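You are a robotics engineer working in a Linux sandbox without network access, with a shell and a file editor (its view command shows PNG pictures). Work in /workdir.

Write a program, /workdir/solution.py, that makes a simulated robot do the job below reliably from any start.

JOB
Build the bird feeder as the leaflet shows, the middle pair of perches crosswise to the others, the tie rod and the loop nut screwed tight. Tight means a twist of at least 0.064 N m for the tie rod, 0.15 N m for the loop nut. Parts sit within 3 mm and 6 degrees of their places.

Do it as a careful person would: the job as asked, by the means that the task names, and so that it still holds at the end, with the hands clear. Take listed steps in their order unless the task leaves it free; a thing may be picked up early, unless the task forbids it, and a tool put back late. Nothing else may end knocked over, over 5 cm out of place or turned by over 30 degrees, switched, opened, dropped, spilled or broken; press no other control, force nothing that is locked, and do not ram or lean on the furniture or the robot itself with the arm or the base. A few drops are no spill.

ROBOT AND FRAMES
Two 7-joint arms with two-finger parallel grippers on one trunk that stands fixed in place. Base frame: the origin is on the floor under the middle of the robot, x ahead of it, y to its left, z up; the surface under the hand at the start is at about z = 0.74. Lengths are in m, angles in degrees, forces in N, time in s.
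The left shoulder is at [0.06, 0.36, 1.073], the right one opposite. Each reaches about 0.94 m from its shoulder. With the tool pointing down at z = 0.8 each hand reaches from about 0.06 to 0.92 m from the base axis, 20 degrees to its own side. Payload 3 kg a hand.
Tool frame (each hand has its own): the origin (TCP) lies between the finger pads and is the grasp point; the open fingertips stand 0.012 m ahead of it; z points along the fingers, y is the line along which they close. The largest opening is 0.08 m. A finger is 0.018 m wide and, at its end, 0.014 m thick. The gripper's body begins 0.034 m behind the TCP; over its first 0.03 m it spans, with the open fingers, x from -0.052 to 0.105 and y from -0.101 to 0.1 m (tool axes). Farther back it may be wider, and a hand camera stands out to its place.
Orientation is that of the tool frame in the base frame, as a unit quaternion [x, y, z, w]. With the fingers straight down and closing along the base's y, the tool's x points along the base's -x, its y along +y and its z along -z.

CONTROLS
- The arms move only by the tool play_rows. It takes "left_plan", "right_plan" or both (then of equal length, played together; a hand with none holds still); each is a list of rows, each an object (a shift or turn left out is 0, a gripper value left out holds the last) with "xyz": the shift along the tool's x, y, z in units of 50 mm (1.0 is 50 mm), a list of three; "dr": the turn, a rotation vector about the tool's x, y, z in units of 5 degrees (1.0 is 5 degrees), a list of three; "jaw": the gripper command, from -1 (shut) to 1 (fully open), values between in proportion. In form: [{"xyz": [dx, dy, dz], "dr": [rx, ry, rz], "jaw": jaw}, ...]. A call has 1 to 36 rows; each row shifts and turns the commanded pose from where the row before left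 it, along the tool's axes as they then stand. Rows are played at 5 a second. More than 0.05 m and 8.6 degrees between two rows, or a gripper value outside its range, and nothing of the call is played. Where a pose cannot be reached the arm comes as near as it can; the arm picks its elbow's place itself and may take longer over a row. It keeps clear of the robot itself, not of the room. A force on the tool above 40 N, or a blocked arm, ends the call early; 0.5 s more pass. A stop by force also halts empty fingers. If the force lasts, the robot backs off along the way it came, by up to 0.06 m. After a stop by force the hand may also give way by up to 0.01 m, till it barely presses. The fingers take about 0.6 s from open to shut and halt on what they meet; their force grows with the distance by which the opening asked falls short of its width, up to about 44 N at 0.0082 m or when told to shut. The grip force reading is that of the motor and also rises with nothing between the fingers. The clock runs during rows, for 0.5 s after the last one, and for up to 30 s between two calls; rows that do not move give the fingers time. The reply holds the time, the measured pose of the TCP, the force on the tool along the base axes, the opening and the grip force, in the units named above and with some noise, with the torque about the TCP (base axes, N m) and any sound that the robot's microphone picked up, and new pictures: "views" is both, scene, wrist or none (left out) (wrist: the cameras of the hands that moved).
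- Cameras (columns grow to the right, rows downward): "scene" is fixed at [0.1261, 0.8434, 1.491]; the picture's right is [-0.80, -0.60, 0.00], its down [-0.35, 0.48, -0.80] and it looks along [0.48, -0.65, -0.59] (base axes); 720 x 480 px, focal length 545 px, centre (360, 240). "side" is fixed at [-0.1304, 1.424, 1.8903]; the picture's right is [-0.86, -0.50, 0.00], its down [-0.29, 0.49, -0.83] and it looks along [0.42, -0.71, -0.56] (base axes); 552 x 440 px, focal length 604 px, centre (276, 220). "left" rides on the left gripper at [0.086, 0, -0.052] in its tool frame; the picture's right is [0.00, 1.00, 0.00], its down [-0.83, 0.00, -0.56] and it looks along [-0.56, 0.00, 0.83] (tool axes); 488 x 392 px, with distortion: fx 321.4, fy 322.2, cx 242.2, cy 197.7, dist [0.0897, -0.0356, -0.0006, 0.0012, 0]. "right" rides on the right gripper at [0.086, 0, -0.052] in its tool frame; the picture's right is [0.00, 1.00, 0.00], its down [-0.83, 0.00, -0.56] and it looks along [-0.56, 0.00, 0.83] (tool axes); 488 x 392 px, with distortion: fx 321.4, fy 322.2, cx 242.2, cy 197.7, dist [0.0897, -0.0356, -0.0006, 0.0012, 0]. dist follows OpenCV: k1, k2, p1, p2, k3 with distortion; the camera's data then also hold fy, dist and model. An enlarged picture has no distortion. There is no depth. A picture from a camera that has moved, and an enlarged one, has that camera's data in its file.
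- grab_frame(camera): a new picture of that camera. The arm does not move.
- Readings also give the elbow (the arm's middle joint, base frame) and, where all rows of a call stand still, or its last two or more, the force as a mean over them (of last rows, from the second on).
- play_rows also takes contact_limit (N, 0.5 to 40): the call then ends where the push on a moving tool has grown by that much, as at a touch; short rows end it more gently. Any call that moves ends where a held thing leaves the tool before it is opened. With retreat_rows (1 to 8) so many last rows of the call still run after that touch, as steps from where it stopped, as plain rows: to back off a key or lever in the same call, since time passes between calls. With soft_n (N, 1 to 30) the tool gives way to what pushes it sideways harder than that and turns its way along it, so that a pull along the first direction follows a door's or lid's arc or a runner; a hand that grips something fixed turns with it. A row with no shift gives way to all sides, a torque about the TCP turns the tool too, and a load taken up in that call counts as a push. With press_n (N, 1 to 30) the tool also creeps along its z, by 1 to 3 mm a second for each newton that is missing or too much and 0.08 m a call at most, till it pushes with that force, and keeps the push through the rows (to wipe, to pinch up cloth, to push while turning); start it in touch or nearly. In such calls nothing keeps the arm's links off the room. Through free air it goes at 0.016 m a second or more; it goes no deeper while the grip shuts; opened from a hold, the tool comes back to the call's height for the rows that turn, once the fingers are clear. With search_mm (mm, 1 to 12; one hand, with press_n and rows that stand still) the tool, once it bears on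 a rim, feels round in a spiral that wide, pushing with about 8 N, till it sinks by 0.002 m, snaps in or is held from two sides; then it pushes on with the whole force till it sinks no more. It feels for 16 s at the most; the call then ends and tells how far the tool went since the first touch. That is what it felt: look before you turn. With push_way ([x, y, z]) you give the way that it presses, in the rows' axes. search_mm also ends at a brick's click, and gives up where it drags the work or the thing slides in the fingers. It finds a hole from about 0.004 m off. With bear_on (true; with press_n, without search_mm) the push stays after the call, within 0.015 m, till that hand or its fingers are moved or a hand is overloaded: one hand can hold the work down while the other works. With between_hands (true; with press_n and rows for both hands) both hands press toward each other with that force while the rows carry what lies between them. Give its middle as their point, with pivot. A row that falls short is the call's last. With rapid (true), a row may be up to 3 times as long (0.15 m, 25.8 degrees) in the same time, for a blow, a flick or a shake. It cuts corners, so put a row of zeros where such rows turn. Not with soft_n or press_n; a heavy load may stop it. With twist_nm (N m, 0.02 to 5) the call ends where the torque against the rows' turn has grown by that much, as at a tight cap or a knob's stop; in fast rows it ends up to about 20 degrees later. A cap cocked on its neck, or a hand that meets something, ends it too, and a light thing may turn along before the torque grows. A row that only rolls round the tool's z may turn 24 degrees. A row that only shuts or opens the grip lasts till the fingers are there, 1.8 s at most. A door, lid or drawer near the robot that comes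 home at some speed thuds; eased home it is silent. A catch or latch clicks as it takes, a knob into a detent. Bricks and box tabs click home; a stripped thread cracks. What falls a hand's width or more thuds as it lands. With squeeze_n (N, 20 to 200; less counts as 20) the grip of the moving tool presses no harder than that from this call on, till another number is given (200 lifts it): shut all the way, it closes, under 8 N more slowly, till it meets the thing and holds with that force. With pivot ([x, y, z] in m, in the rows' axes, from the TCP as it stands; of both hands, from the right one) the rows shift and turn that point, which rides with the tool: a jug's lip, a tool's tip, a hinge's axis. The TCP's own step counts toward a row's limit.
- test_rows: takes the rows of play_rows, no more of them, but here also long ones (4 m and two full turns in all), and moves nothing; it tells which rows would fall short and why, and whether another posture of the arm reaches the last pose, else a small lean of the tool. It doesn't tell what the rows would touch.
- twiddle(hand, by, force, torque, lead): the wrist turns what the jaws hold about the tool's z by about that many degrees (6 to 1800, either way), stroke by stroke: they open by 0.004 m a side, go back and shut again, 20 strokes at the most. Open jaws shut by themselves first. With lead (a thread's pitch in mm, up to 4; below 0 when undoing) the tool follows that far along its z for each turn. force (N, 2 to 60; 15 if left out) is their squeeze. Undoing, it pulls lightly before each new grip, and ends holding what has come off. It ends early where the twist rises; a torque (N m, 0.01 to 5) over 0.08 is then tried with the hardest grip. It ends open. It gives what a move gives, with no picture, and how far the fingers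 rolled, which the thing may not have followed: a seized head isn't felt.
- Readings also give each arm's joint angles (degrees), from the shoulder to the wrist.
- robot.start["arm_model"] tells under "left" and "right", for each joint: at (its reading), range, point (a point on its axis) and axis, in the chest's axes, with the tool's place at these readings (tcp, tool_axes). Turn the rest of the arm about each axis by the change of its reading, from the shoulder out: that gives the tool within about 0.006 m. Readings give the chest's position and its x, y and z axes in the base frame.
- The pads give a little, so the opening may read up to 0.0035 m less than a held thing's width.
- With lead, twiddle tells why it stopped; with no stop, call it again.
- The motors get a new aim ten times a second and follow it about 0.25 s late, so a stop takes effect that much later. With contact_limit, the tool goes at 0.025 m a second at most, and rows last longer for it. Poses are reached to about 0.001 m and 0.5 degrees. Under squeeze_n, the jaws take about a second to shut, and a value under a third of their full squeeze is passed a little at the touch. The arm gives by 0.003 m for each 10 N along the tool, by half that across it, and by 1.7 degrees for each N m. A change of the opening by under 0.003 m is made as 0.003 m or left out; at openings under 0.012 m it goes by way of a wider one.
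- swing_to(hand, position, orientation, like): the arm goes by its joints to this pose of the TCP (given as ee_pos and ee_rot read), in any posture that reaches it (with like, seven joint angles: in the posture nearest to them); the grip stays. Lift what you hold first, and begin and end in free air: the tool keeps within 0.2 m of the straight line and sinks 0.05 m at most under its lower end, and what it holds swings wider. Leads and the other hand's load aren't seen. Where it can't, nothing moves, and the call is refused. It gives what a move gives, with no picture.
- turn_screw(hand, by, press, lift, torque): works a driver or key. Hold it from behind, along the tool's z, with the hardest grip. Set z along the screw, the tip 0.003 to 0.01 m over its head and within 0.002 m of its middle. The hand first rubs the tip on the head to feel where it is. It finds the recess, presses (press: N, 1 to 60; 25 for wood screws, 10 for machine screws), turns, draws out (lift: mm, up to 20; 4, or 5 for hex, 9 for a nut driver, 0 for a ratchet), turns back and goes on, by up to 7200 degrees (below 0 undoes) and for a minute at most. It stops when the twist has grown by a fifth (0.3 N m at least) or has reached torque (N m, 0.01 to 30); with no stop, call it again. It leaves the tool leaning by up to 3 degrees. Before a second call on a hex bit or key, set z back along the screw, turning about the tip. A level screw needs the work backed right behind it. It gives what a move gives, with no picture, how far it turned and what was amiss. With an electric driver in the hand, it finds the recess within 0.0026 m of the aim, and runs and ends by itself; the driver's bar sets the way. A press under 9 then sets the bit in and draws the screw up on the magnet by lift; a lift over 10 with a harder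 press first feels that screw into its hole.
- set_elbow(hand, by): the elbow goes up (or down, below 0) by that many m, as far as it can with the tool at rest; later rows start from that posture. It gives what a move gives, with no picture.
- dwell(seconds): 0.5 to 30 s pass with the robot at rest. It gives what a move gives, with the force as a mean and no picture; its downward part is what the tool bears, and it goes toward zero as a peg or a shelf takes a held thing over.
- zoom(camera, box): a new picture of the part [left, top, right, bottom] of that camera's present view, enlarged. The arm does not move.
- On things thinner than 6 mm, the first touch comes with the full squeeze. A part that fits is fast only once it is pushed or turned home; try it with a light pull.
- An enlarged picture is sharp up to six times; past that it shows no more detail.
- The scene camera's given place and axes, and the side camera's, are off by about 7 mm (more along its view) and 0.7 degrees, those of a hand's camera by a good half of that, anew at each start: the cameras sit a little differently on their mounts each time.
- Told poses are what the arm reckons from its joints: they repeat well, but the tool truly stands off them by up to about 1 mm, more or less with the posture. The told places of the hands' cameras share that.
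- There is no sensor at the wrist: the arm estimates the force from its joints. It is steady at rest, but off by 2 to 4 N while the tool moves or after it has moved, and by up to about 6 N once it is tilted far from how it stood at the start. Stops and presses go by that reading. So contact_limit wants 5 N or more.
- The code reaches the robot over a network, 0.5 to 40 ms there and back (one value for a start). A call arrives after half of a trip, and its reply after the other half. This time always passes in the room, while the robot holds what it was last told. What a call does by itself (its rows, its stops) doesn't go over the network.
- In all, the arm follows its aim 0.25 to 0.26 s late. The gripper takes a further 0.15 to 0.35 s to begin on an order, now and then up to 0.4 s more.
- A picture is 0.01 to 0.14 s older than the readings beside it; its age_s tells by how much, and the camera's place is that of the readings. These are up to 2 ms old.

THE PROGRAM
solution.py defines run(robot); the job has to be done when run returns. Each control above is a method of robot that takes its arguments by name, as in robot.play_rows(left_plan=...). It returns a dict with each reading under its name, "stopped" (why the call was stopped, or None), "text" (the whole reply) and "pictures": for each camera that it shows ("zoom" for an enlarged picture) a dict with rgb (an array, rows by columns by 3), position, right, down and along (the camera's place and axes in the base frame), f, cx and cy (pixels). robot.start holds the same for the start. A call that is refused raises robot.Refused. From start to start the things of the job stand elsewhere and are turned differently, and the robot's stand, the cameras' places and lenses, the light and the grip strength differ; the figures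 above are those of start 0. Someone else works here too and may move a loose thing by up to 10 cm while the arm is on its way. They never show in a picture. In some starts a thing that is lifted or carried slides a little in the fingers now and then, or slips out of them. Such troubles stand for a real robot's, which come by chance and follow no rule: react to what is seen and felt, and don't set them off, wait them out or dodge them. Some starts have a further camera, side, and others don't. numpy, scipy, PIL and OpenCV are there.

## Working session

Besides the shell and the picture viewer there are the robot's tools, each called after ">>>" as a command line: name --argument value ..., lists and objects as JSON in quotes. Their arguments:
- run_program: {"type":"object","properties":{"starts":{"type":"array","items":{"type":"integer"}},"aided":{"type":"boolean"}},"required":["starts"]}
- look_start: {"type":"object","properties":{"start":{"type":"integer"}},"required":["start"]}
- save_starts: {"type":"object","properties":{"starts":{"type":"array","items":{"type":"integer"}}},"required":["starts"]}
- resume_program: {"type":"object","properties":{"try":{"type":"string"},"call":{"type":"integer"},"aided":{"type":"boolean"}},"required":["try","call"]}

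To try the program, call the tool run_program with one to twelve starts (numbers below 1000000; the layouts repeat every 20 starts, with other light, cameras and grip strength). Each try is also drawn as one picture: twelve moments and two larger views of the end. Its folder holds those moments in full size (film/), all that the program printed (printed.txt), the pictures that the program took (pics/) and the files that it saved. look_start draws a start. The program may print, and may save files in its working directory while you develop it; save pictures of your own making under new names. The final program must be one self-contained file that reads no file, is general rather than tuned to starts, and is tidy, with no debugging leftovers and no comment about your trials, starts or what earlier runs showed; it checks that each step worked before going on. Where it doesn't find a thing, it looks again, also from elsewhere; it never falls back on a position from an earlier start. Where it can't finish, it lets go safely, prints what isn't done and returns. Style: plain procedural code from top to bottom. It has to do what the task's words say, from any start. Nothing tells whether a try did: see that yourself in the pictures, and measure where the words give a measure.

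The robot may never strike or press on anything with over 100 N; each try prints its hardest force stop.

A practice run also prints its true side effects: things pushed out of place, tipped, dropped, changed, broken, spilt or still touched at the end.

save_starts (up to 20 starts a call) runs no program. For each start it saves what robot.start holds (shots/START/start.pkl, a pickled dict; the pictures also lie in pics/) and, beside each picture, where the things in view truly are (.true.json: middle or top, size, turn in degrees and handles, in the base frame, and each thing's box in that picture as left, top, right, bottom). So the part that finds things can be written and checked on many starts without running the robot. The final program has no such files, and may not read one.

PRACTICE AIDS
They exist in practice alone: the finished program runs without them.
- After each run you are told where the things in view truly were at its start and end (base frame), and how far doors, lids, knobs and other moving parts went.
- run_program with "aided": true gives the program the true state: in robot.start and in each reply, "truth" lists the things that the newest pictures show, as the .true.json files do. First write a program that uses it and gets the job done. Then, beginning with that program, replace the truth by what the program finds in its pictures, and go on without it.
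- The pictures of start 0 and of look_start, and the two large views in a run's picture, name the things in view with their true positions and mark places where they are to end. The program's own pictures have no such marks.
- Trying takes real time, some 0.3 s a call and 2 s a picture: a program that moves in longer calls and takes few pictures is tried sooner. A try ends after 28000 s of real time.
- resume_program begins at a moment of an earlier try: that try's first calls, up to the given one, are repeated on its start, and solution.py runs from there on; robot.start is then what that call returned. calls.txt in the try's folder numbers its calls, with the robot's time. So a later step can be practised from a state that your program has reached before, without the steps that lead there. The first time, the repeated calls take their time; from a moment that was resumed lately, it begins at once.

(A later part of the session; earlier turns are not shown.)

```bash
cd /workdir && wc -l src/* && cat build.sh && cat src/70_handle*
```

```text
    76 src/10_geometry.py
    52 src/20_shapes.py
   111 src/30_parts.py
    45 src/40_hand.py
   229 src/42_arms.py
   172 src/45_moves.py
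   161 src/50_edges.py
   310 src/55_find.py
   319 src/60_look.py
   316 src/70_handle.py
   604 src/80_build.py
  2395 total
#!/bin/bash
# build.sh [dev files...]: src/*.py (+ dev files) -> solution.py
cd /workdir; cat src/*.py "$@" > solution.py; python3 -m py_compile solution.py && wc -l solution.py
# ---------------------------------------------------------------- taking parts, putting them down, handing them over

MIDDLE = np.array([0.45, 0.0, TABLE])       # of the part of the table that both hands reach
MEETING_SPOTS = [(x, y, TABLE + z) for x, z in ((0.42, 0.17), (0.58, 0.17), (0.4, 0.32), (0.56, 0.42))
                 for y in (-0.2, 0.0, 0.2)]


def approach(place, grip):
    """The tool's poses on the way to a grip, from where it takes a last look."""
    end = place @ grip["pose"]
    return [shift(z=0.055) @ end @ shift(z=-0.03), shift(z=0.04) @ end, shift(z=0.02) @ end, end]


def troubles_at(hand, place):
    """How often something has gone wrong with a hand's tool at about this pose."""
    apart = [difference(place, tried) for name, tried in STATE["troubles"] if name == hand]
    return sum(distance < 0.015 and angle < 20 for distance, angle in apart)


def find_ways(hand, kind, places, grips, tree, path_to=approach, margin=0.003):
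    """The ways in which a hand can have a part at one of some places in one of some grips, the easiest first.

    Ways that have gone wrong twice are left out.
    """
    ways = []
    for opening in sorted({grip["opening"] for grip in grips}):
        options = [{"hand": hand, "grip": grip, "number": number, "place": place @ symmetry}
                   for grip in grips if grip["opening"] == opening
                   for number, place in enumerate(places) for symmetry in SYMMETRIES[kind]]
        paths = [path_to(option["place"], option["grip"]) for option in options]
        for cost, k, first in workable(hand, paths, hand_boxes(opening), tree, margin) if paths else ():
            troubles = troubles_at(hand, paths[k][-1])
            if troubles < 2:
                ways.append({**options[k], "cost": cost + troubles, "posture": first})
    return sorted(ways, key=cost_of)


def cost_of(way):
    return way["cost"]


def best_of_each_grip(ways):
    return list({id(way["grip"]): way for way in ways[::-1]}.values())


def ways_to_take(thing, hand, grips, margin=0.002):
    return find_ways(hand, thing["kind"], [thing["pose"]], grips, surroundings(), margin=margin)


def present_grip(thing):
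    return {**thing["grip"], "pose": inverse(thing["hold"])}


def sharpen(robot, hand, thing):
    """Measures a loose part from where the hand is about to take it; it may turn out to lie another way."""
    view = photograph(robot, hand, corners_of([thing]))
    views, seen, fits = thing.get("views", []) + [view], thing["pose"], []
    tries = [(seen, (4, 4, 1.2, 1, 1, 4), 0.0), (seen, (6, 6, 6, 7, 7, 7), 0.06)]
    tries += [(rival, (5, 5, 3, 3, 3, 7), 0.08) for rival in thing.pop("rivals", [])]
    for guess, spread, doubt in [(seen, (2, 2, 0.3, 1, 1, 0.01), 0.0)] if thing.get("standing") else tries:
        thing["pose"] = guess
        frame = guess if thing.get("standing") else shift(*middle_of(thing["kind"], guess))
        motion, share = measure(views, [thing], frame, spread, 10)
        fits.append((share - doubt, motion @ guess))
        if max(fit[0] for fit in fits) > 0.7:
            break
    share, thing["pose"] = max(fits, key=lambda fit: fit[0])
    if min(share, share_shown([view], [thing])) < SEEN:
        STATE["misleading"] += thing.get("views", [])
        raise Hitch(f"the {thing['kind']} isn't where it was seen")
    thing["views"] = views[:2]


def measure_hold(views, thing):
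    """Finds how a part sits in the fingers, which it may have slid or swung in."""
    frame, first = tool_pose(thing["hand"]), thing["first hold"]
    swing = np.degrees(0.003 / SHAPES[thing["kind"]]["radius"])
    close, wide = (1.5, 0.5, 1.5, 0.5, min(swing, 3), 0.7), (5, 1, 5, 2, min(4 * swing, 10), 3)
    tries = [(0, close, 4, 0.0, 0.6), (0, wide, 14, 0.05, 0.5)]
    tries += [(angle, wide, 10, 0.12, 0.6) for angle in (12, -12, 24, -24, 40, -40)]
    fits = []
    for angle, spread, search, doubt, enough in tries:
        thing["pose"] = frame @ shift(z=0.005) @ turn("y", angle) @ shift(z=-0.005) @ first
        motion, share = measure(views, [thing], frame, spread, search)
        fits.append((share - doubt, inverse(frame) @ motion @ thing["pose"], doubt))
        if max(fit[0] for fit in fits) > enough and (doubt or difference(motion @ frame, frame)[0] < 0.003):
            break
    share, hold, doubt = max(fits, key=lambda fit: fit[0])
    if share >= SEEN:
        thing.update({"hold": hold, "first hold": hold if doubt else first})
    thing["pose"] = frame @ thing["hold"]
    if share < SEEN:
        raise Hitch(f"the {thing['kind']} doesn't sit in the fingers as it should")


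def look_at_hold(robot, thing):
    """Measures how a part sits in the fingers; tells whether the hand's camera could make that out."""
    try:
        measure_hold([photograph(robot, thing["hand"], corners_of([thing]))], thing)
    except Hitch as hitch:
        print("Going by the last look:", hitch)
        return False
    return True


def grasp(robot, hand, thing, grip):
    shut(robot, hand, 36)
    if not -0.005 < gap(hand) - grip["width"] < 0.003 or gap(hand) < 0.0015:
        set_opening(robot, hand, grip["opening"])
        raise Hitch(f"the fingers have missed the {thing['kind']}")
    thing.update(hand=hand, grip=grip, width=gap(hand), standing=False, views=[])
    thing["hold"] = thing["first hold"] = inverse(grip["pose"])
    note(STATE["now"])


def way_out(robot, hand):
    """Takes a hand back, turned as it is, along the way by which it came in among the things."""
    while STATE.get(("way out", hand)):
        glide(robot, hand, pose(STATE["way out", hand].pop(0)[:3, 3], tool_pose(hand)[:3, :3]), 0.008)


def reach_for(robot, thing, way):
    """Brings the open fingers round a part; gives False if a last look calls for another way."""
    hand, grip = way["hand"], way["grip"]
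    thing["pose"] = way["place"]
    STATE["troubles"].append((hand, way["place"] @ grip["pose"]))
    set_opening(robot, hand, grip["opening"])
    travel(robot, hand, way["posture"])
    sharpen(robot, hand, thing)
    path = approach(thing["pose"], grip)
    distance, angle = difference(path[0], tool_pose(hand))
    if distance > 0.02 or angle > 12 or hand_room(np.array(path), hand_boxes(grip["opening"]), surroundings()).min() < 0.0003:
        return False
    STATE["way out", hand] = [path[1], path[0]]
    if not (glide(robot, hand, path[1], 0.012) and feel_to(robot, hand, path[-1])):
        raise Hitch(f"the hand can't get to the {thing['kind']}")
    settle(robot, hand, path[-1], 0.0007)
    return True


def take(robot, thing, way):
    """Picks a part up, and off the tie rod if it is on that; gives False if a last look calls for another way."""
    if not reach_for(robot, thing, way):
        return False
    hand = way["hand"]
    grasp(robot, hand, thing, way["grip"])
    STATE["troubles"].pop()
    rise = TABLE + ROD_TOP + 0.025 - thing["pose"][2, 3] if thing.pop("on rod", False) else 0.08
    STATE["way out", hand] = [shift(z=rise) @ tool_pose(hand)]
    way_out(robot, hand)
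    return True


def free_places(thing, near, rest):
    """Poses in which a part could lie in some way on open spots of the table, near a point."""
    kind = thing["kind"]
    grid = np.stack(np.meshgrid(np.arange(0.28, 0.8, 0.02), np.arange(-0.6, 0.6, 0.02)), -1).reshape(-1, 2)
    room = cKDTree(surroundings(thing).data[:, :2]).query(grid)[0] - SHAPES[kind]["radius"]
    merit = np.minimum(room, 0.08) - 0.25 * np.linalg.norm(grid - near[:2], axis=1)
    beyond = [STATE["area"].find_simplex(grid + 0.015 * way[:2, 0]) < 0 for way in quarters(4)]
    merit[(room < 0.008) | np.any(beyond, 0)] = -np.inf
    places = []
    while np.isfinite(merit.max()) and len(places) < 48:
        spot = grid[merit.argmax()]
        merit[np.linalg.norm(grid - spot, axis=1) < 0.07] = -np.inf
        places += [shift(*spot) @ turned @ shift(*-middle_of(kind, rest)[:2]) @ rest for turned in quarters(8)]
    return places


def put_down(robot, hand, places=()):
    """Lays the held part on the table: at one of some places if it can, else anywhere, best the right way up."""
    thing = held_by(hand)
    kind, near = thing["kind"], (tool_pose(hand)[:3, 3] + MIDDLE) / 2
    look_at_hold(robot, thing)
    as_held = rests(kind, *(pose(rotation=(tool(0, tilt) @ thing["hold"])[:3, :3]) for tilt in (0, -25)))
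    ways = find_ways(hand, kind, places, [present_grip(thing)], surroundings(), margin=0.001)
    for rest in RESTS[kind] + [shift(z=height) @ rest for height in (0.002, 0.015) for rest in as_held]:
        ways = ways or find_ways(hand, kind, free_places(thing, near, rest), [present_grip(thing)], surroundings(),
                                 margin=0.001)
    if not ways:
        raise Hitch(f"there is no way to put the {kind} down")
    way = travel_to_first(robot, ways)
    path = approach(way["place"], way["grip"])
    STATE["way out", hand] = [path[1], path[0]]
    glide(robot, hand, path[2], 0.01)
    feel_to(robot, hand, shift(z=0.001) @ path[-1], 0.003)
    release(robot, hand)
    thing["score"] = 0.5
    way_out(robot, hand)


def plan_relay(thing, takes, fitters):
    """A way to take a part, and places to lay it on from which a hand can take it to build it in."""
    kind, tree = thing["kind"], surroundings(thing)
    places = free_places(thing, MIDDLE, RESTS[kind][0])
    goals = sorted((way for hand, grips in fitters.items() for way in find_ways(hand, kind, places, grips, tree)),
                   key=cost_of)[:10]
    plans = []
    for first in takes[:14]:
        puts = find_ways(first["hand"], kind, [goal["place"] for goal in goals], [first["grip"]], tree)
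        if puts:
            plans.append((first["cost"] + puts[0]["cost"], first, [goals[put["number"]]["place"] for put in puts[:3]]))
    return min(plans, key=lambda plan: plan[0])[1:] if plans else None


def backed(place):
    """The tool's poses on its way straight in to a pose."""
    return [place @ shift(z=-back) for back in (0.06, 0.03, 0.0)]


def meeting_poses(kind, giver, given, taken):
    """A part's poses, round the origin, in which two tools hold it from their own sides; the tie rod hangs upright."""
    middle = (given[:3, 3] + taken[:3, 3]) / 2
    if kind == "rod":
        return [quarter @ shift(*-middle) for quarter in quarters(8)]
    apart = unit(taken[:3, 2] - given[:3, 2]) * (1 if giver == "left" else -1)
    both = unit(-given[:3, 2] - taken[:3, 2] + 0.02 * np.cross(apart, (0.3, 0.5, 0.8)))
    frame = pose(middle, np.column_stack([np.cross(apart, both), apart, both]))
    return [turn("y", roll) @ inverse(frame) for roll in (0, -45, -90)]


def plan_meeting(kind, giver, given, grips):
    """Where two hands can meet so that the other one gets a part in one of some grips: a cost and their ways."""
    taker, tree = other(giver), surroundings()
    crowd = cKDTree(np.concatenate([apply(given["pose"], box_points(hand_boxes(opening)))
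                                    for opening in (given["width"], given["opening"])] + [SHAPES[kind]["cloud"]]))
    pairs = [(grip, symmetry) for grip in grips for symmetry in SYMMETRIES[kind][::1 + len(SYMMETRIES[kind]) // 9]]
    rooms = [hand_room(np.array(backed(symmetry @ grip["pose"])), hand_boxes(grip["opening"]), crowd, -1.0).min()
             for grip, symmetry in pairs]
    options = []
    for k in np.argsort(rooms)[::-1][:4]:
        grip, symmetry = pairs[k]
        options += [(grip, symmetry, shift(*spot) @ place, 0.004 / rooms[k] + 3 * (spot[2] - TABLE))
                    for place in meeting_poses(kind, giver, given["pose"], symmetry @ grip["pose"])
                    for spot in MEETING_SPOTS if rooms[k] > 0.003]
    if not options:
        return None
    boxes = hand_boxes(given["opening"])
    gives = workable(giver, [backed(place @ given["pose"])[::-1] for _, _, place, _ in options],
                     boxes + [part_box(kind, inverse(given["pose"]))], tree, 0.02)
    plans = []
    for cost, number, first in gives[:12]:
        grip, symmetry, place, extra = options[number]
        ways = workable(taker, [backed(place @ symmetry @ grip["pose"])], hand_boxes(grip["opening"]), tree, 0.02)
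        if ways and arm_room(taker, ways[0][2][None], cKDTree(arm_cloud(giver, first, given["opening"])))[0] > 0.015:
            plans.append({"cost": cost + ways[0][0] + extra, "postures": (first, ways[0][2]), "grip": grip,
                          "symmetry": symmetry})
    return min(plans, key=cost_of, default=None)


def plan_handover(thing, takes, fitters):
    """A way to take a part from which the other hand can take it over to build it in."""
    plans = []
    for first in takes:
        meeting = plan_meeting(thing["kind"], first["hand"], first["grip"], fitters.get(other(first["hand"]), []))
        if meeting:
            plans.append((first["cost"] + meeting["cost"], first))
        if len(plans) == 4:
            break
    return min(plans, key=lambda plan: plan[0])[1] if plans else None


def hand_over(robot, giver, grips):
    thing, taker = held_by(giver), other(giver)
    measure_hold([photograph(robot, giver, corners_of([thing]))], thing)
    meeting = plan_meeting(thing["kind"], giver, present_grip(thing), grips)
    if meeting is None:
        raise Hitch(f"the hands can't meet to pass the {thing['kind']}")
    grip, given = meeting["grip"], thing["grip"]
    set_opening(robot, taker, grip["opening"])
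    travel(robot, giver, meeting["postures"][0])
    swing_there(robot, taker, meeting["postures"][1])
    views = [photograph(robot, hand, corners_of([thing])) for hand in (giver, taker)]
    measure_hold(views[:1], thing)
    motion, share = measure(views[1:], [thing], shift(*middle_of(thing["kind"], thing["pose"])), (2, 2, 2, 1.5, 1.5, 1.5), 6)
    if share < SEEN:
        raise Hitch(f"the {taker} hand doesn't see the {thing['kind']} that it is to take")
    path = backed(motion @ thing["pose"] @ meeting["symmetry"] @ grip["pose"])
    STATE["way out", taker] = path[:1]
    if not (glide(robot, taker, path[1], 0.01) and feel_to(robot, taker, path[2])):
        raise Hitch(f"the {taker} hand can't get to the {thing['kind']}")
    settle(robot, taker, path[2], 0.0005)
    grasp(robot, taker, thing, grip)
    STATE["way out", taker], STATE["way out", giver] = [], backed(tool_pose(giver))[:1]
    set_opening(robot, giver, given["opening"])
    way_out(robot, giver)
    park(robot, giver)


def righting_grips(kind):
    """The grips in which a part can be laid down the right way up."""
    grips = [grip for grip in FITTING[kind] + CARRYING[kind] if (RESTS[kind][0] @ grip["pose"])[2, 2] < -0.45]
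    return [grip for grip in grips if hand_room((RESTS[kind][0] @ grip["pose"])[None], hand_boxes(grip["opening"]),
                                                cKDTree(cloud_of([])))[0] > 0.002]


def rearrange(robot, thing, fitters):
    """Takes a part that can't be taken as it is to be fitted; hands it to a hand that fits it, or lays it better."""
    kind = thing["kind"]
    ways = [way for hand in HANDS for way in ways_to_take(thing, hand, FITTING[kind] + CARRYING[kind], 0.0005)]
    takes = sorted(best_of_each_grip(sorted(ways, key=cost_of)), key=cost_of)
    if not takes:
        thing["score"], thing["views"], STATE["troubles"] = 0.0, [], []
        raise Hitch(f"no hand can get at the {kind}")
    first, places = plan_relay(thing, takes, fitters) or (None, ())
    takers = None
    for grips in (fitters, dict.fromkeys(HANDS, righting_grips(kind))):
        if first is None and (first := plan_handover(thing, takes, grips)):
            takers = grips
    if take(robot, thing, first or takes[0]):
        if takers:
            hand_over(robot, first["hand"], takers[other(first["hand"])])
        if takers is not fitters:
            put_down(robot, thing["hand"], places)
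```

```bash
cd /workdir && cat src/80_build*
```

```text
# ---------------------------------------------------------------- building the feeder

def step(kind, support, *places):
    """A step of the leaflet: a part, the kind of part that it goes on, and its possible places on that."""
    return {"kind": kind, "support": support, "places": places}


PERCH = step("perch", "block", *(half @ shift(38 * MM, 0, 12 * MM) for half in quarters(2)))
TIER = [PERCH, PERCH, step("tube", "block", shift(z=33 * MM))]
CROSSWISE = step("block", "tube", shift(z=45 * MM) @ turn("z", 90))
LEAFLET = [step("rod", "dish", shift(z=ROD_FOOT)), step("cone", "dish", shift(z=20 * MM)),
           step("block", "dish", *(shift(z=15 * MM) @ quarter for quarter in quarters(4)[:2])), *TIER,
           CROSSWISE, *TIER, CROSSWISE, *TIER,
           step("roof", "tube", shift(z=45 * MM)), step("nut", "roof", shift(z=40 * MM))]
# How far over its seat a part first meets what it goes on.
ENTRIES = {"cone": 0.0, "block": 5 * MM, "perch": 11 * MM, "tube": 5 * MM, "roof": 5 * MM, **THREADS}
ATTEMPTS = 12
DROOP = 4           # degrees by which a perch hangs in its loose socket
ROLL = 300          # degrees of the wrist's range that a stroke takes
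LEAN = 3 * MM       # how far the hand is sent past a part that it leans on; the arm's give makes 10 N of that


def last_built(kind):
    return max((thing for thing in built_things() if thing["kind"] == kind), key=lambda thing: thing["pose"][2, 3])


def open_places(step):
    """The step's places, on its support, that no part has taken yet."""
    taken = [thing["pose"][:3, 3] for thing in built_things() if thing["kind"] == step["kind"]]
    return [place for place in step["places"]
            if all(np.linalg.norm((last_built(step["support"])["pose"] @ place)[:3, 3] - point) > 0.02 for point in taken)]


def upright(place):
    return shift(*place[:3, 3]) @ turn("z", heading(place))


def seat_of(step, place):
    return upright(last_built(step["support"])["pose"]) @ place


def rise_for(kind, place):
    """How far over its seat a part is brought first: clear of its socket, or of the tie rod's top."""
    return 0.05 if kind in ("rod", "perch") else TABLE + ROD_TOP + 0.025 - place[2, 3]


def ways_to_fit(step, hand, grips, margin=0.002):
    def path_to(place, grip):
        path = approach(place, grip)
        return [shift(z=share * rise_for(step["kind"], place)) @ path[-1] for share in (1, 0.6)] + path

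    places = open_places(step)
    ways = find_ways(hand, step["kind"], [seat_of(step, place) for place in places], grips, surroundings(), path_to, margin)
    return [{**way, "seat": inverse(seat_of(step, np.eye(4))) @ way["place"], "label": places[way["number"]]} for way in ways]


def spin(degrees):
    """A clockwise turn about the feeder's axis."""
    middle = last_built("dish")["pose"][:3, 3]
    return shift(*middle) @ turn("z", -degrees) @ shift(*-middle)


def fitting_options(step, hand):
    """For each grip the easiest way to fit a part, and the angle that the feeder has to be turned by first."""
    ways, grips = [], FITTING[step["kind"]]
    for angle in {"rod": (0,), "perch": range(0, 181, 30)}.get(step["kind"], (0, 45)):
        move_things(built_things(), spin(angle))
        ways += [{**way, "angle": angle, "cost": way["cost"] + 1.2 * (angle > 0)}
                 for way in ways_to_fit(step, hand, grips)]
        move_things(built_things(), spin(-angle))
        grips = [grip for grip in grips if not any(way["grip"] is grip and way["cost"] < 1.8 for way in ways)]
    return best_of_each_grip(sorted(ways, key=cost_of))


def fit_feeder(view, guess, low, high):
    """The dish's pose near a guess, turned by low to high degrees, in which a view shows the feeder, and the share."""
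    feeder, dish, fits = built_things(), last_built("dish")["pose"], []
    telltales = [thing for thing in feeder if thing["kind"] in ("block", "perch")] or feeder
    for yaw in range(-(-low // 8) * 8, high + 1, 8):
        start = guess @ turn("z", yaw)
        move_things(feeder, start @ inverse(dish))
        motion, share = measure([view], feeder, start, (5, 5, 0.5, 0.1, 0.1, 3), 10)
        move_things(feeder, motion)
        fits.append((level(motion @ start), (share + share_shown([view], telltales)) / 2 - 0.0003 * abs(yaw)))
        move_things(feeder, dish @ inverse(motion @ start))
    return max(fits, key=lambda fit: fit[1])


def move_feeder(place, share):
    if share < SEEN:
        raise Hitch("the feeder isn't where it was seen")
    move_things(built_things(), place @ inverse(last_built("dish")["pose"]))


def sight_feeder(robot, hand, low=0, high=0):
    view = photograph(robot, hand, corners_of(built_things()))
    move_feeder(*fit_feeder(view, last_built("dish")["pose"], low, high))


def locate_feeder(robot):
    """Finds where the feeder stands, in case it was moved; gives two views of it."""
    views = []
    top = corners_of([thing for thing in built_things() if thing["kind"] != "rod"])[:, 2].max()
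    for degrees in (96, 0):
        dish = last_built("dish")["pose"]
        point = np.append(dish[:2, 3], top - 0.02)
        hand = look_at(robot, free_hands(point), point, (0.3, 0.38), (0, 15), away_from=views)
        view = photograph(robot, hand)
        fits = [fit_feeder(view, dish, -degrees, degrees)]
        if fits[0][1] < 0.55:
            unknown = covered(view, [thing for thing in loose_things() if COLOURS[thing["kind"]] != "green"])
            reach = int(0.13 * view["f"] / project(view, point)[1])
            fits.append(fit_feeder(view, match_outline(view, "dish", dish, unknown, reach)[1], -96, 96))
        move_feeder(*max(fits, key=lambda fit: fit[1]))
        views.append(view)
    return views


def rolling(degrees, pace=24, axis=UP):
    """Rows that turn the tool about its z, or another axis, by pace degrees each; above 0 is the way that tightens."""
    count = int(abs(degrees) / pace) + 1
    return [{"dr": (axis * degrees / count / 5).tolist()}] * count


def advancing(distance):
    return [{"xyz": [0, 0, float(distance) / 0.05]}]


def room_to_roll(hand, joints=None):
    """How many degrees the wrist can still turn the way that tightens."""
    joints = posture(hand) if joints is None else joints
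    tools, axes, _ = chain(hand, joints[None])
    low, high = STATE["arm", hand]["limits"][6]
    return np.degrees(high - joints[6] if axes[0, 6] @ tools[0, :3, 2] > 0 else joints[6] - low)


def with_most_roll(ways):
    """Of the easy ways, the one that leaves the wrist most room to turn."""
    return min(ways, key=lambda way: 0.3 * way["cost"] - room_to_roll(way["hand"], way["posture"]) / 100)


def turn_feeder(robot, degrees):
    """Turns the feeder by its tie rod, the way that tightens the rod, with its weight taken off the table."""
    rod, grip = last_built("rod"), FITTING["rod"][0]
    ways = [way for hand in free_hands(rod["pose"][:3, 3]) for way in ways_to_take(rod, hand, [grip])]
    hand = travel_to_first(robot, sorted(ways, key=cost_of))["hand"]
    set_opening(robot, hand, grip["opening"])
    play(robot, hand, rolling(min(0, room_to_roll(hand) - degrees - 10)))
    sight_feeder(robot, hand)
    path = approach(shift(*rod["pose"][:3, 3]) @ turn("z", heading(tool_pose(hand)) - heading(grip["pose"])), grip)
    STATE["way out", hand] = [path[1], path[0]]
    if not (glide(robot, hand, path[1], 0.012) and feel_to(robot, hand, path[-1])):
        raise Hitch("the hand can't get to the tie rod")
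    settle(robot, hand, path[-1], 0.0004)
    shut(robot, hand, 200)
    play(robot, hand, advancing(-LEAN) + rolling(degrees, 10) + advancing(LEAN))
    set_opening(robot, hand, grip["opening"])
    move_things(built_things(), spin(degrees))
    STATE["way out", hand] = [shift(z=0.075) @ tool_pose(hand)]
    way_out(robot, hand)
    sight_feeder(robot, hand, -8, degrees)


def fetch(robot, step):
    """Gets a part for a step into a hand that can fit it; gives that hand."""
    kind, fits = step["kind"], None
    for _ in range(12):
        fits = fits or {hand: fitting_options(step, hand) for hand in HANDS}
        fitters = {hand: [way["grip"] for way in ways] for hand, ways in fits.items() if ways}
        if not fitters:
            STATE["troubles"] = []
            raise Hitch(f"no hand reaches the place of the {kind}")
        things, plans = find(robot, kind), []
        things = [thing for thing in things if thing.get("misplaced")] or things
        for thing in things:
            doubt = 0 if thing.get("views") else 1.5 - thing["score"]
            plans += [(way["cost"] + fit["cost"] + doubt, thing, way, fit) for hand in fitters for fit in fits[hand]
                      for way in ways_to_take(thing, hand, [fit["grip"]])[:1]]
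        _, thing, way, fit = min(plans, key=lambda plan: plan[0], default=(0, None, None, None))
        thing = thing or max(things, key=lambda thing: bool(thing.get("views")) + thing["score"])
        if not any(map(thing.get, ("views", "standing", "misplaced"))):
            look_closely(robot, thing)
        elif way and fit["angle"]:
            turn_feeder(robot, fit["angle"])
            fits = None
        elif way:
            take(robot, thing, way)
        else:
            rearrange(robot, thing, fitters)
        if thing.get("hand"):
            return thing["hand"]
    raise Hitch(f"no {kind} can be had in a grip that fits")


def line_up(robot, thing, place, height, pace=0.008):
    """Brings a held part over a place."""
    glide(robot, thing["hand"], shift(z=height) @ place @ inverse(thing["hold"]), pace)


def descend(robot, thing, place, heights):
    """Lowers a held part through some heights (mm) over a place, steering its foot; tells if it met nothing."""
    hand = thing["hand"]
    for height in heights:
        error = place[:3, 3] + height * MM * UP - thing["pose"][:3, 3]
        if not feel_to(robot, hand, shift(*error) @ tool_pose(hand), 0.002, 8.0):
            return False
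    return True


def sight_rod_top(robot, thing):
    """Looks past the held part at the tie rod's top, and gives the place of that."""
    hand, rod = thing["hand"], last_built("rod")
    corners = corners_of([rod])
    top, choices = corners[corners[:, 2] > TABLE + ROD_TOP - 0.02], []
    for offset in [(0, 0, 0)] + [way[:3, 0] * size for way in quarters(8) for size in (0.02, 0.035, 0.05, 0.065, 0.08)]:
        view = view_from(hand, shift(*offset) @ tool_pose(hand))
        screens = np.concatenate([view["screens"], triangles_of([thing]) + offset])
        if inside(view, project(view, top)[0], 15).all() and not hidden(view, top, screens).any():
            slant = np.linalg.norm(unit(top.mean(0) - view["pose"][:3, 3])[:2])
            choices.append((np.linalg.norm(offset) + 0.2 * slant * (thing["kind"] not in ("block", "tube")), offset))
    glide(robot, hand, shift(*min(choices, key=lambda choice: choice[0], default=(0, (0, 0, 0)))[1]) @ tool_pose(hand), 0.012)
    view = photograph(robot, hand, np.concatenate([top, corners_of([thing])]))
    measure_hold([view], thing)
    tip = shift(*apply(rod["pose"], (0, 0, ROD_TOP - ROD_FOOT)))
    motion, share = measure([photograph(robot, hand, top)], [rod], tip, (3, 3, 0.4, 0.3, 0.3, 0.01), 8)
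    if share < SEEN:
        raise Hitch("the tie rod isn't where it was seen")
    return (motion @ tip)[:3, 3]


def sight_seat(robot, thing, step, seat, watcher=None):
    """Measures a held part and what it is to go on in the same pictures; gives the part's place."""
    support = last_built(step["support"])
    corners = corners_of([thing, support])
    corners = corners[np.linalg.norm(corners - thing["pose"][:3, 3], axis=1) < 0.09]
    views = [photograph(robot, thing["hand"], corners)]
    motion, share = measure(views, [support], support["pose"], (2, 2, 0.8, 0.3, 0.3, 2), 6)
    if share < CLEARLY:
        raise Hitch(f"the {support['kind']} isn't where it was seen")
    move_things(built_things(), upright(motion @ support["pose"]) @ inverse(support["pose"]))
    if watcher:
        views.append(view_on(robot, watcher, support, corners))
    measure_hold(views + ([photograph(robot, thing["hand"])] if thing["kind"] == "rod" else []), thing)
    return seat_of(step, seat)


def thread_on(robot, thing, place):
    """Lowers a held part over the tie rod's top; the cone and the roof fit closely there."""
    kind, top = thing["kind"], place.copy()
    top[:2, 3] = sight_rod_top(robot, thing)[:2]
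    top[2, 3] = TABLE + ROD_TOP - 5 * MM * (kind == "roof")
    line_up(robot, thing, top, 0.018)
    STATE["way out", thing["hand"]] = [shift(z=0.01) @ tool_pose(thing["hand"])]
    if kind in ("cone", "roof"):
        for offset in [np.eye(4)] + [quarter @ shift(0.8 * MM) @ inverse(quarter) for quarter in quarters(4)]:
            if descend(robot, thing, offset @ top, (12, 7, 3, 0, -4, -9, -12, -14, -17, -22)):
                break
            line_up(robot, thing, top, 0.018)
        else:
            raise Hitch(f"the {kind} doesn't go over the tie rod")
    return top


def check_way_down(thing, place):
    """Raises a hitch if the hand's body or the arm would touch something, with a part held as it is now."""
    hand, tree = thing["hand"], surroundings()
    tools = np.array([shift(z=height) @ place @ inverse(thing["hold"])
                      for height in np.linspace(thing["pose"][2, 3] - place[2, 3], 0, 6)])
    postures, reached = solve(hand, tools, [posture(hand)] * len(tools))
    body = [(frame, half - MM) for frame, half in hand_boxes(gap(hand))[6:]]
    if not reached.all() or arm_room(hand, postures, tree).min() < 0.002 or hand_room(tools, body, tree).min() <= 0:
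        raise Hitch(f"the {thing['kind']} has moved in the fingers, and leaves the arm no room")


def set_down(robot, thing, step, way, watcher):
    """Lines a held part up with what it goes on, lowers it into its seat and lets go."""
    hand, kind = thing["hand"], thing["kind"]
    place, entry = seat_of(step, way["seat"]), ENTRIES[kind] / MM
    hover = place @ shift(5 * MM * (kind == "perch"))
    check_way_down(thing, place)
    if not feel_to(robot, hand, shift(z=(entry + 14) * MM) @ hover @ inverse(thing["hold"]), 0.01, 12.0):
        raise Hitch(f"the {kind} has met something on its way down")
    for _ in range(3 * (kind not in ("cone", "roof"))):
        place = sight_seat(robot, thing, step, way["seat"], watcher)
        distance, angle = difference(shift(z=(entry + 12) * MM) @ place, thing["pose"])
        check_way_down(thing, place)
        line_up(robot, thing, place, (entry + 11) * MM)
        if distance < 0.003 and angle < 2:
            break
    descend(robot, thing, place, (entry + 8, entry + 5, entry + 2.5, entry + 0.5, max(entry - 3, 1), 0))
    if thing["pose"][2, 3] - place[2, 3] > 0.003:
        raise Hitch(f"the {kind} doesn't go into its seat")
    release(robot, hand)
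    STATE["astray"] = True
    STATE["way out", hand] = approach(tool_pose(hand), {"pose": np.eye(4)})[1::-1]
    way_out(robot, hand)


def misfit(thing, place):
    """How far a part is from a place, and by what angle, whichever way round it is."""
    distance, angle = min((difference(thing["pose"], place @ way) for way in SYMMETRIES[thing["kind"]]),
                          key=lambda error: error[0] + error[1] * MM)
    return distance, lean_of(thing["pose"]) if thing["kind"] in ("rod", "cone", "nut") else angle


def is_seated(views, thing, step):
    """Measures a part at its place, and what it stands on; tells whether it sits as it should."""
    kind, support = thing["kind"], last_built(step["support"])
    motion, share = measure(views, [support], support["pose"], (1, 1, 1, 2, 2, 1), 4)
    if share > 0.45 and difference(motion @ support["pose"], support["pose"])[1] > 3.5:
        return False
    seat = min((seat_of(step, label) for label in open_places(step)), key=lambda place: sum(misfit(thing, place)))
    seat = seat @ turn("y", DROOP * (kind == "perch"))
    if kind == "nut":
        seat = seat @ turn("z", heading(thing["pose"]) - heading(seat))
    fits = []
    for guess, doubt in ((seat, 0.0), (thing["pose"], 0.03)):
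        thing["pose"] = guess
        motion, share = measure(views, [thing], guess, (1, 1, 2, 2, 2, 0.01 if kind in ("rod", "cone") else 2), 6)
        fits.append((share - doubt, motion @ guess))
    share, thing["pose"] = max(fits, key=lambda fit: fit[0])
    distance, angle = misfit(thing, seat)
    return share > SEEN and distance < 0.0025 and angle < 4


def check_seat(robot, thing, step, hands):
    """Looks whether a part sits right, from where some hands are and, if it doesn't seem so, from other sides too."""
    support, views = last_built(step["support"]), []
    for count in range(3):
        if count or not hands:
            point = middle_of(thing["kind"], thing["pose"])
            sides = (135, 165, 195, 225, 255, 105) if thing["kind"] == "perch" else range(0, 360, 30)
            hands = [look_at(robot, free_hands(point), point, (0.22, 0.3), (0, 15, 30),
                             np.add(sides, heading(thing["pose"])), views)]
        views += [view_on(robot, hand, support, corners_of([thing, support])) for hand in hands]
        if is_seated(views, thing, step):
            return True
    thing["views"] = views
    return False


def stroke(robot, hand, degrees, pace, lean=LEAN, axis=UP, **options):
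    """Turns a gripped part the way that tightens, leaning on it; gives the degrees that it has turned by."""
    room = room_to_roll(hand)
    play(robot, hand, advancing(lean + PITCH * degrees / 360))
    if not play(robot, hand, rolling(degrees, pace, axis), **options)["stopped"]:
        play(robot, hand, advancing(-lean))
    check_grip(robot, hand)
    return room - room_to_roll(hand)


def regrasp(robot, hand, thing, seat, degrees):
    """Centres the open fingers on a part that stands in its thread over a seat, rolls them back and grips it."""
    grip, height = thing["grip"], max(thing["to turn"], 0) / 360 * PITCH
    centred = shift(*seat + height * UP) @ turn("z", heading(tool_pose(hand)) - heading(grip["pose"])) @ grip["pose"]
    settle(robot, hand, centred, 0.0008)
    if degrees > 0:
        play(robot, hand, rolling(-degrees))
    grasp(robot, hand, thing, grip)


def turns_along(robot, hand, lean):
    """Gives a gripped part a short pull; tells whether its twist has turned the whole feeder on the table."""
    sight_feeder(robot, hand, -96, 88)
    before = last_built("dish")["pose"]
    stroke(robot, hand, 24, 3, lean)
    sight_feeder(robot, hand, -24, 0)
    return difference(before, last_built("dish")["pose"])[1] > 6


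def has_caught(robot, thing, step):
    """Lifts a part a little, and sees whether what it is screwed to comes along."""
    hand, support = thing["hand"], last_built(step["support"])
    low, lifts = tool_pose(hand)[2, 3], 0
    while tool_pose(hand)[2, 3] - low < 0.005 and lifts < 7:
        play(robot, hand, advancing(-0.003))
        lifts += 1
    view = photograph(robot, hand, corners_of([support]))
    play(robot, hand, advancing(0.003) * lifts)
    motion, share = measure([view], [support], support["pose"], (3, 3, 6, 1.5, 1.5, 5), 10)
    return share < SEEN or (motion @ support["pose"])[2, 3] - support["pose"][2, 3] > 0.0028


def start_thread(robot, thing, step, way):
    """Sets a held part on the mouth of its thread, gives it its first turn and lets go."""
    hand, kind = thing["hand"], thing["kind"]
    place, entry = seat_of(step, way["seat"]), THREADS[kind] / MM
    for _ in range(4):
        if kind == "nut":
            place[:2, 3] = thread_on(robot, thing, place)[:2, 3]
        else:
            line_up(robot, thing, place, (entry + 12) * MM)
            place = sight_seat(robot, thing, step, way["seat"])
        descend(robot, thing, place, entry + np.array([9, 6, 4, 2, 0.5, -1.5, -3.5, -5.5, -7.5, -10]))
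        degrees, axis = min(room_to_roll(hand) - 5, 290), -thing["hold"][:3, 2]
        pivot = (thing["hold"] @ thing["grip"]["pose"])[:3, 3].tolist()
        thing["to turn"] = THREADS[kind] / PITCH * 360 - degrees
        stroke(robot, hand, degrees, 8.3, axis=axis, pivot=pivot)
        if has_caught(robot, thing, step):
            release(robot, hand)
            STATE["way out", hand] = [shift(z=0.075) @ tool_pose(hand)]
            return
        play(robot, hand, rolling(-degrees, 8.3, axis) + advancing(-0.015), pivot=pivot)
        del thing["to turn"]
    raise Hitch(f"the {kind}'s thread doesn't catch")


def screw_rod(robot, hand, rod, seat):
    """Runs the tie rod down in long strokes, and tightens it; tells whether it is tight."""
    while rod["to turn"] > 1.5 * ROLL:
        regrasp(robot, hand, rod, seat, ROLL + 5 - room_to_roll(hand))
        rod["to turn"] -= stroke(robot, hand, ROLL, 20)
        release(robot, hand)
    note(robot.twiddle(hand=hand, by=rod["to turn"] + 400, force=15, torque=0.1, lead=PITCH / MM))
    rod["to turn"] = 0
    regrasp(robot, hand, rod, seat, 60 - room_to_roll(hand))
    stroke(robot, hand, 18, 3, twist_nm=0.18)
    tight = turns_along(robot, hand, 0.0)
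    release(robot, hand)
    return tight


def screw_nut(robot, hand, nut, seat):
    """Runs the loop nut down in half turns, and tightens it; tells whether it is tight."""
    tight = False
    while not tight and nut["to turn"] > -900:
        regrasp(robot, hand, nut, seat, 180 * (room_to_roll(hand) < 135))
        tight = nut["to turn"] < 540 and turns_along(robot, hand, 1.5 * LEAN)
        if not tight:
            degrees = min(room_to_roll(hand) - 5, 200)
            nut["to turn"] -= stroke(robot, hand, degrees, 12, 1.5 * LEAN, twist_nm=0.28) + 20
        release(robot, hand)
    nut["to turn"] = 0
    return tight


def bring(robot, step):
    """Fetches a step's part, unless a hand has it, and brings it over its place; gives the part and its way."""
    kind = step["kind"]
    hand = next(filter(held_by, HANDS), None) or fetch(robot, step)
    thing = held_by(hand)
    ways = ways_to_fit(step, hand, [present_grip(thing)], 0.0005) if look_at_hold(robot, thing) else []
    if not ways:
        put_down(robot, hand)
        raise Hitch(f"the {kind} can't be fitted as it was held")
    way = with_most_roll(ways) if kind in THREADS else ways[0]
    STATE["troubles"].append((hand, way["place"] @ way["grip"]["pose"]))
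    travel(robot, hand, way["posture"])
    STATE["way out", hand] = [tool_pose(hand)]
    return thing, way


def screw_part(robot, step):
    """Starts a step's part in its thread, unless it stands there already, and screws it tight."""
    kind = step["kind"]
    thing = next((thing for thing in things_of(kind) if "to turn" in thing), None)
    if thing:
        ways = [way for hand in HANDS for way in ways_to_take(thing, hand, FITTING[kind])]
        if not ways or not reach_for(robot, thing, way := with_most_roll(ways)):
            raise Hitch(f"no hand gets at the {kind} to tighten it")
        thing["grip"] = way["grip"]
    else:
        thing, way = bring(robot, step)
        start_thread(robot, thing, step, way)
    foot = np.append((thing["pose"] @ thing["grip"]["pose"])[:2, 3], seat_of(step, step["places"][0])[2, 3])
    tight = (screw_rod if kind == "rod" else screw_nut)(robot, way["hand"], thing, foot)
    way_out(robot, way["hand"])
    if not tight:
        raise Hitch(f"the {kind} doesn't get tight")
    seat = seat_of(step, step["places"][0])
    thing["pose"] = shift(*seat[:3, 3]) @ turn("z", heading(thing["pose"]))
    if not check_seat(robot, thing, step, [way["hand"]]):
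        raise Hitch(f"the {kind} doesn't sit right")
    return thing


def set_part(robot, step):
    """Sets a step's part in its seat."""
    thing, way = bring(robot, step)
    watcher = None
    if step["kind"] == "perch":
        watcher = post_watcher(robot, thing, way["place"])
    else:
        thread_on(robot, thing, way["place"])
    set_down(robot, thing, step, way, watcher)
    if not check_seat(robot, thing, step, [hand for hand in HANDS if hand in (way["hand"], watcher)]):
        forget(thing)
        raise Hitch(f"the {step['kind']} doesn't sit right")
    return thing


# ---------------------------------------------------------------- putting things right after a hitch

def back_out(robot, hand):
    """Takes a hand out from among the things; a part that stands in its thread is left there."""
    if "to turn" in (held_by(hand) or ()):
        release(robot, hand)
        STATE["way out", hand] = [shift(z=0.075) @ tool_pose(hand)]
    way_out(robot, hand)


def part_at_place(views, step):
    """The part that some views show in or near one of a step's open places, if they show one."""
    kind, best = step["kind"], {"score": 0.5}
    span = {"block": 180, "tube": 90, "roof": 90, "nut": 180}.get(kind, 1)
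    for label in open_places(step)[:2 if kind == "perch" else 1]:
        for yaw in range(0, span, 15):
            for height in {0.0, ENTRIES[kind] / 2, ENTRIES[kind]}:
                thing = {"kind": kind, "pose": seat_of(step, label) @ shift(z=height) @ turn("z", yaw)}
                spread = (1, 1, 2, 0.5, 0.5, 5) if kind in THREADS else (4, 4, 2, 5, 5, 6)
                motion, share = measure(views, [thing], thing["pose"], spread, 10)
                if share - height > best["score"]:
                    best = {"kind": kind, "pose": motion @ thing["pose"], "score": share - height, "views": views}
    return best if "pose" in best else None


def recover(robot, step):
    """Backs the hands out and looks at everything anew; gives the step's part if that turns out to be in place."""
    kind = step["kind"]
    for hand in HANDS:
        back_out(robot, hand)
    for thing in STATE["things"]:
        thing["views"] = []
    for thing in things_of(kind):
        if not thing.get("hand") and ("to turn" in thing or thing.get("standing") or thing.get("misplaced")):
            forget(thing)
            STATE["astray"] = True
    if not STATE["astray"]:
        locate_feeder(robot)
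        return None
    if not things_of("rod"):
        expect_rod_in_stand()
    STATE["shunned"] = [{"kind": kind, "pose": seat_of(step, place)} for place in open_places(step)]
    views = locate_feeder(robot)
    thing = part_at_place(views, step)
    STATE["shunned"] = []
    if thing is None:
        for view in views:
            update_things(view)
        search(robot)
    elif kind in THREADS:
        left = thing["pose"][2, 3] - seat_of(step, step["places"][0])[2, 3]
        STATE["things"].append({**thing, "to turn": max(left / PITCH * 360, 0), "standing": True})
    else:
        STATE["things"].append(thing)
        if check_seat(robot, thing, step, []):
            return thing
        thing.update({"misplaced": True, "on rod": kind != "perch"})
    STATE["astray"] = False
    return None


def count_as_built(thing):
    """Notes a part as built in; once all of its kind are, what else was taken for one is dropped."""
    kind = thing["kind"]
    STATE["things"].append({"kind": kind, "pose": upright(thing["pose"]), "built": True})
    complete = sum(part["kind"] == kind for part in built_things()) == NUMBERS[kind]
    for part in things_of(kind):
        if part is thing or complete and not part.get("built"):
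            forget(part)
    STATE["astray"] = False


def carry_out(robot, step):
    """Does a step of the leaflet, trying again after each hitch."""
    STATE["troubles"] = []
    for thing in STATE["things"]:
        thing["views"] = []
    for attempt in range(ATTEMPTS):
        try:
            thing = recover(robot, step) if attempt else None
            thing = thing or (screw_part if step["kind"] in THREADS else set_part)(robot, step)
        except (Hitch, robot.Refused) as hitch:
            print(f"Fitting the {step['kind']}: {hitch}.")
        else:
            count_as_built(thing)
            return
    raise Hitch(f"the {step['kind']} can't be fitted")


def let_go(robot):
    """Leaves the hands empty and clear."""
    for hand in HANDS:
        try:
            back_out(robot, hand)
            if held_by(hand):
                put_down(robot, hand)
            park(robot, hand)
        except Hitch as hitch:
            print(f"The {hand} hand stays where it is: {hitch}.")


def run(robot):
    begin(robot)
    steps = list(LEAFLET)
    try:
        survey(robot)
        while steps:
            carry_out(robot, steps[0])
            steps.pop(0)
        print("The feeder is built.")
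    except Hitch as hitch:
        print(f"Stopped, as {hitch}. Not fitted: {', '.join(step['kind'] for step in steps)}.")
    let_go(robot)
```

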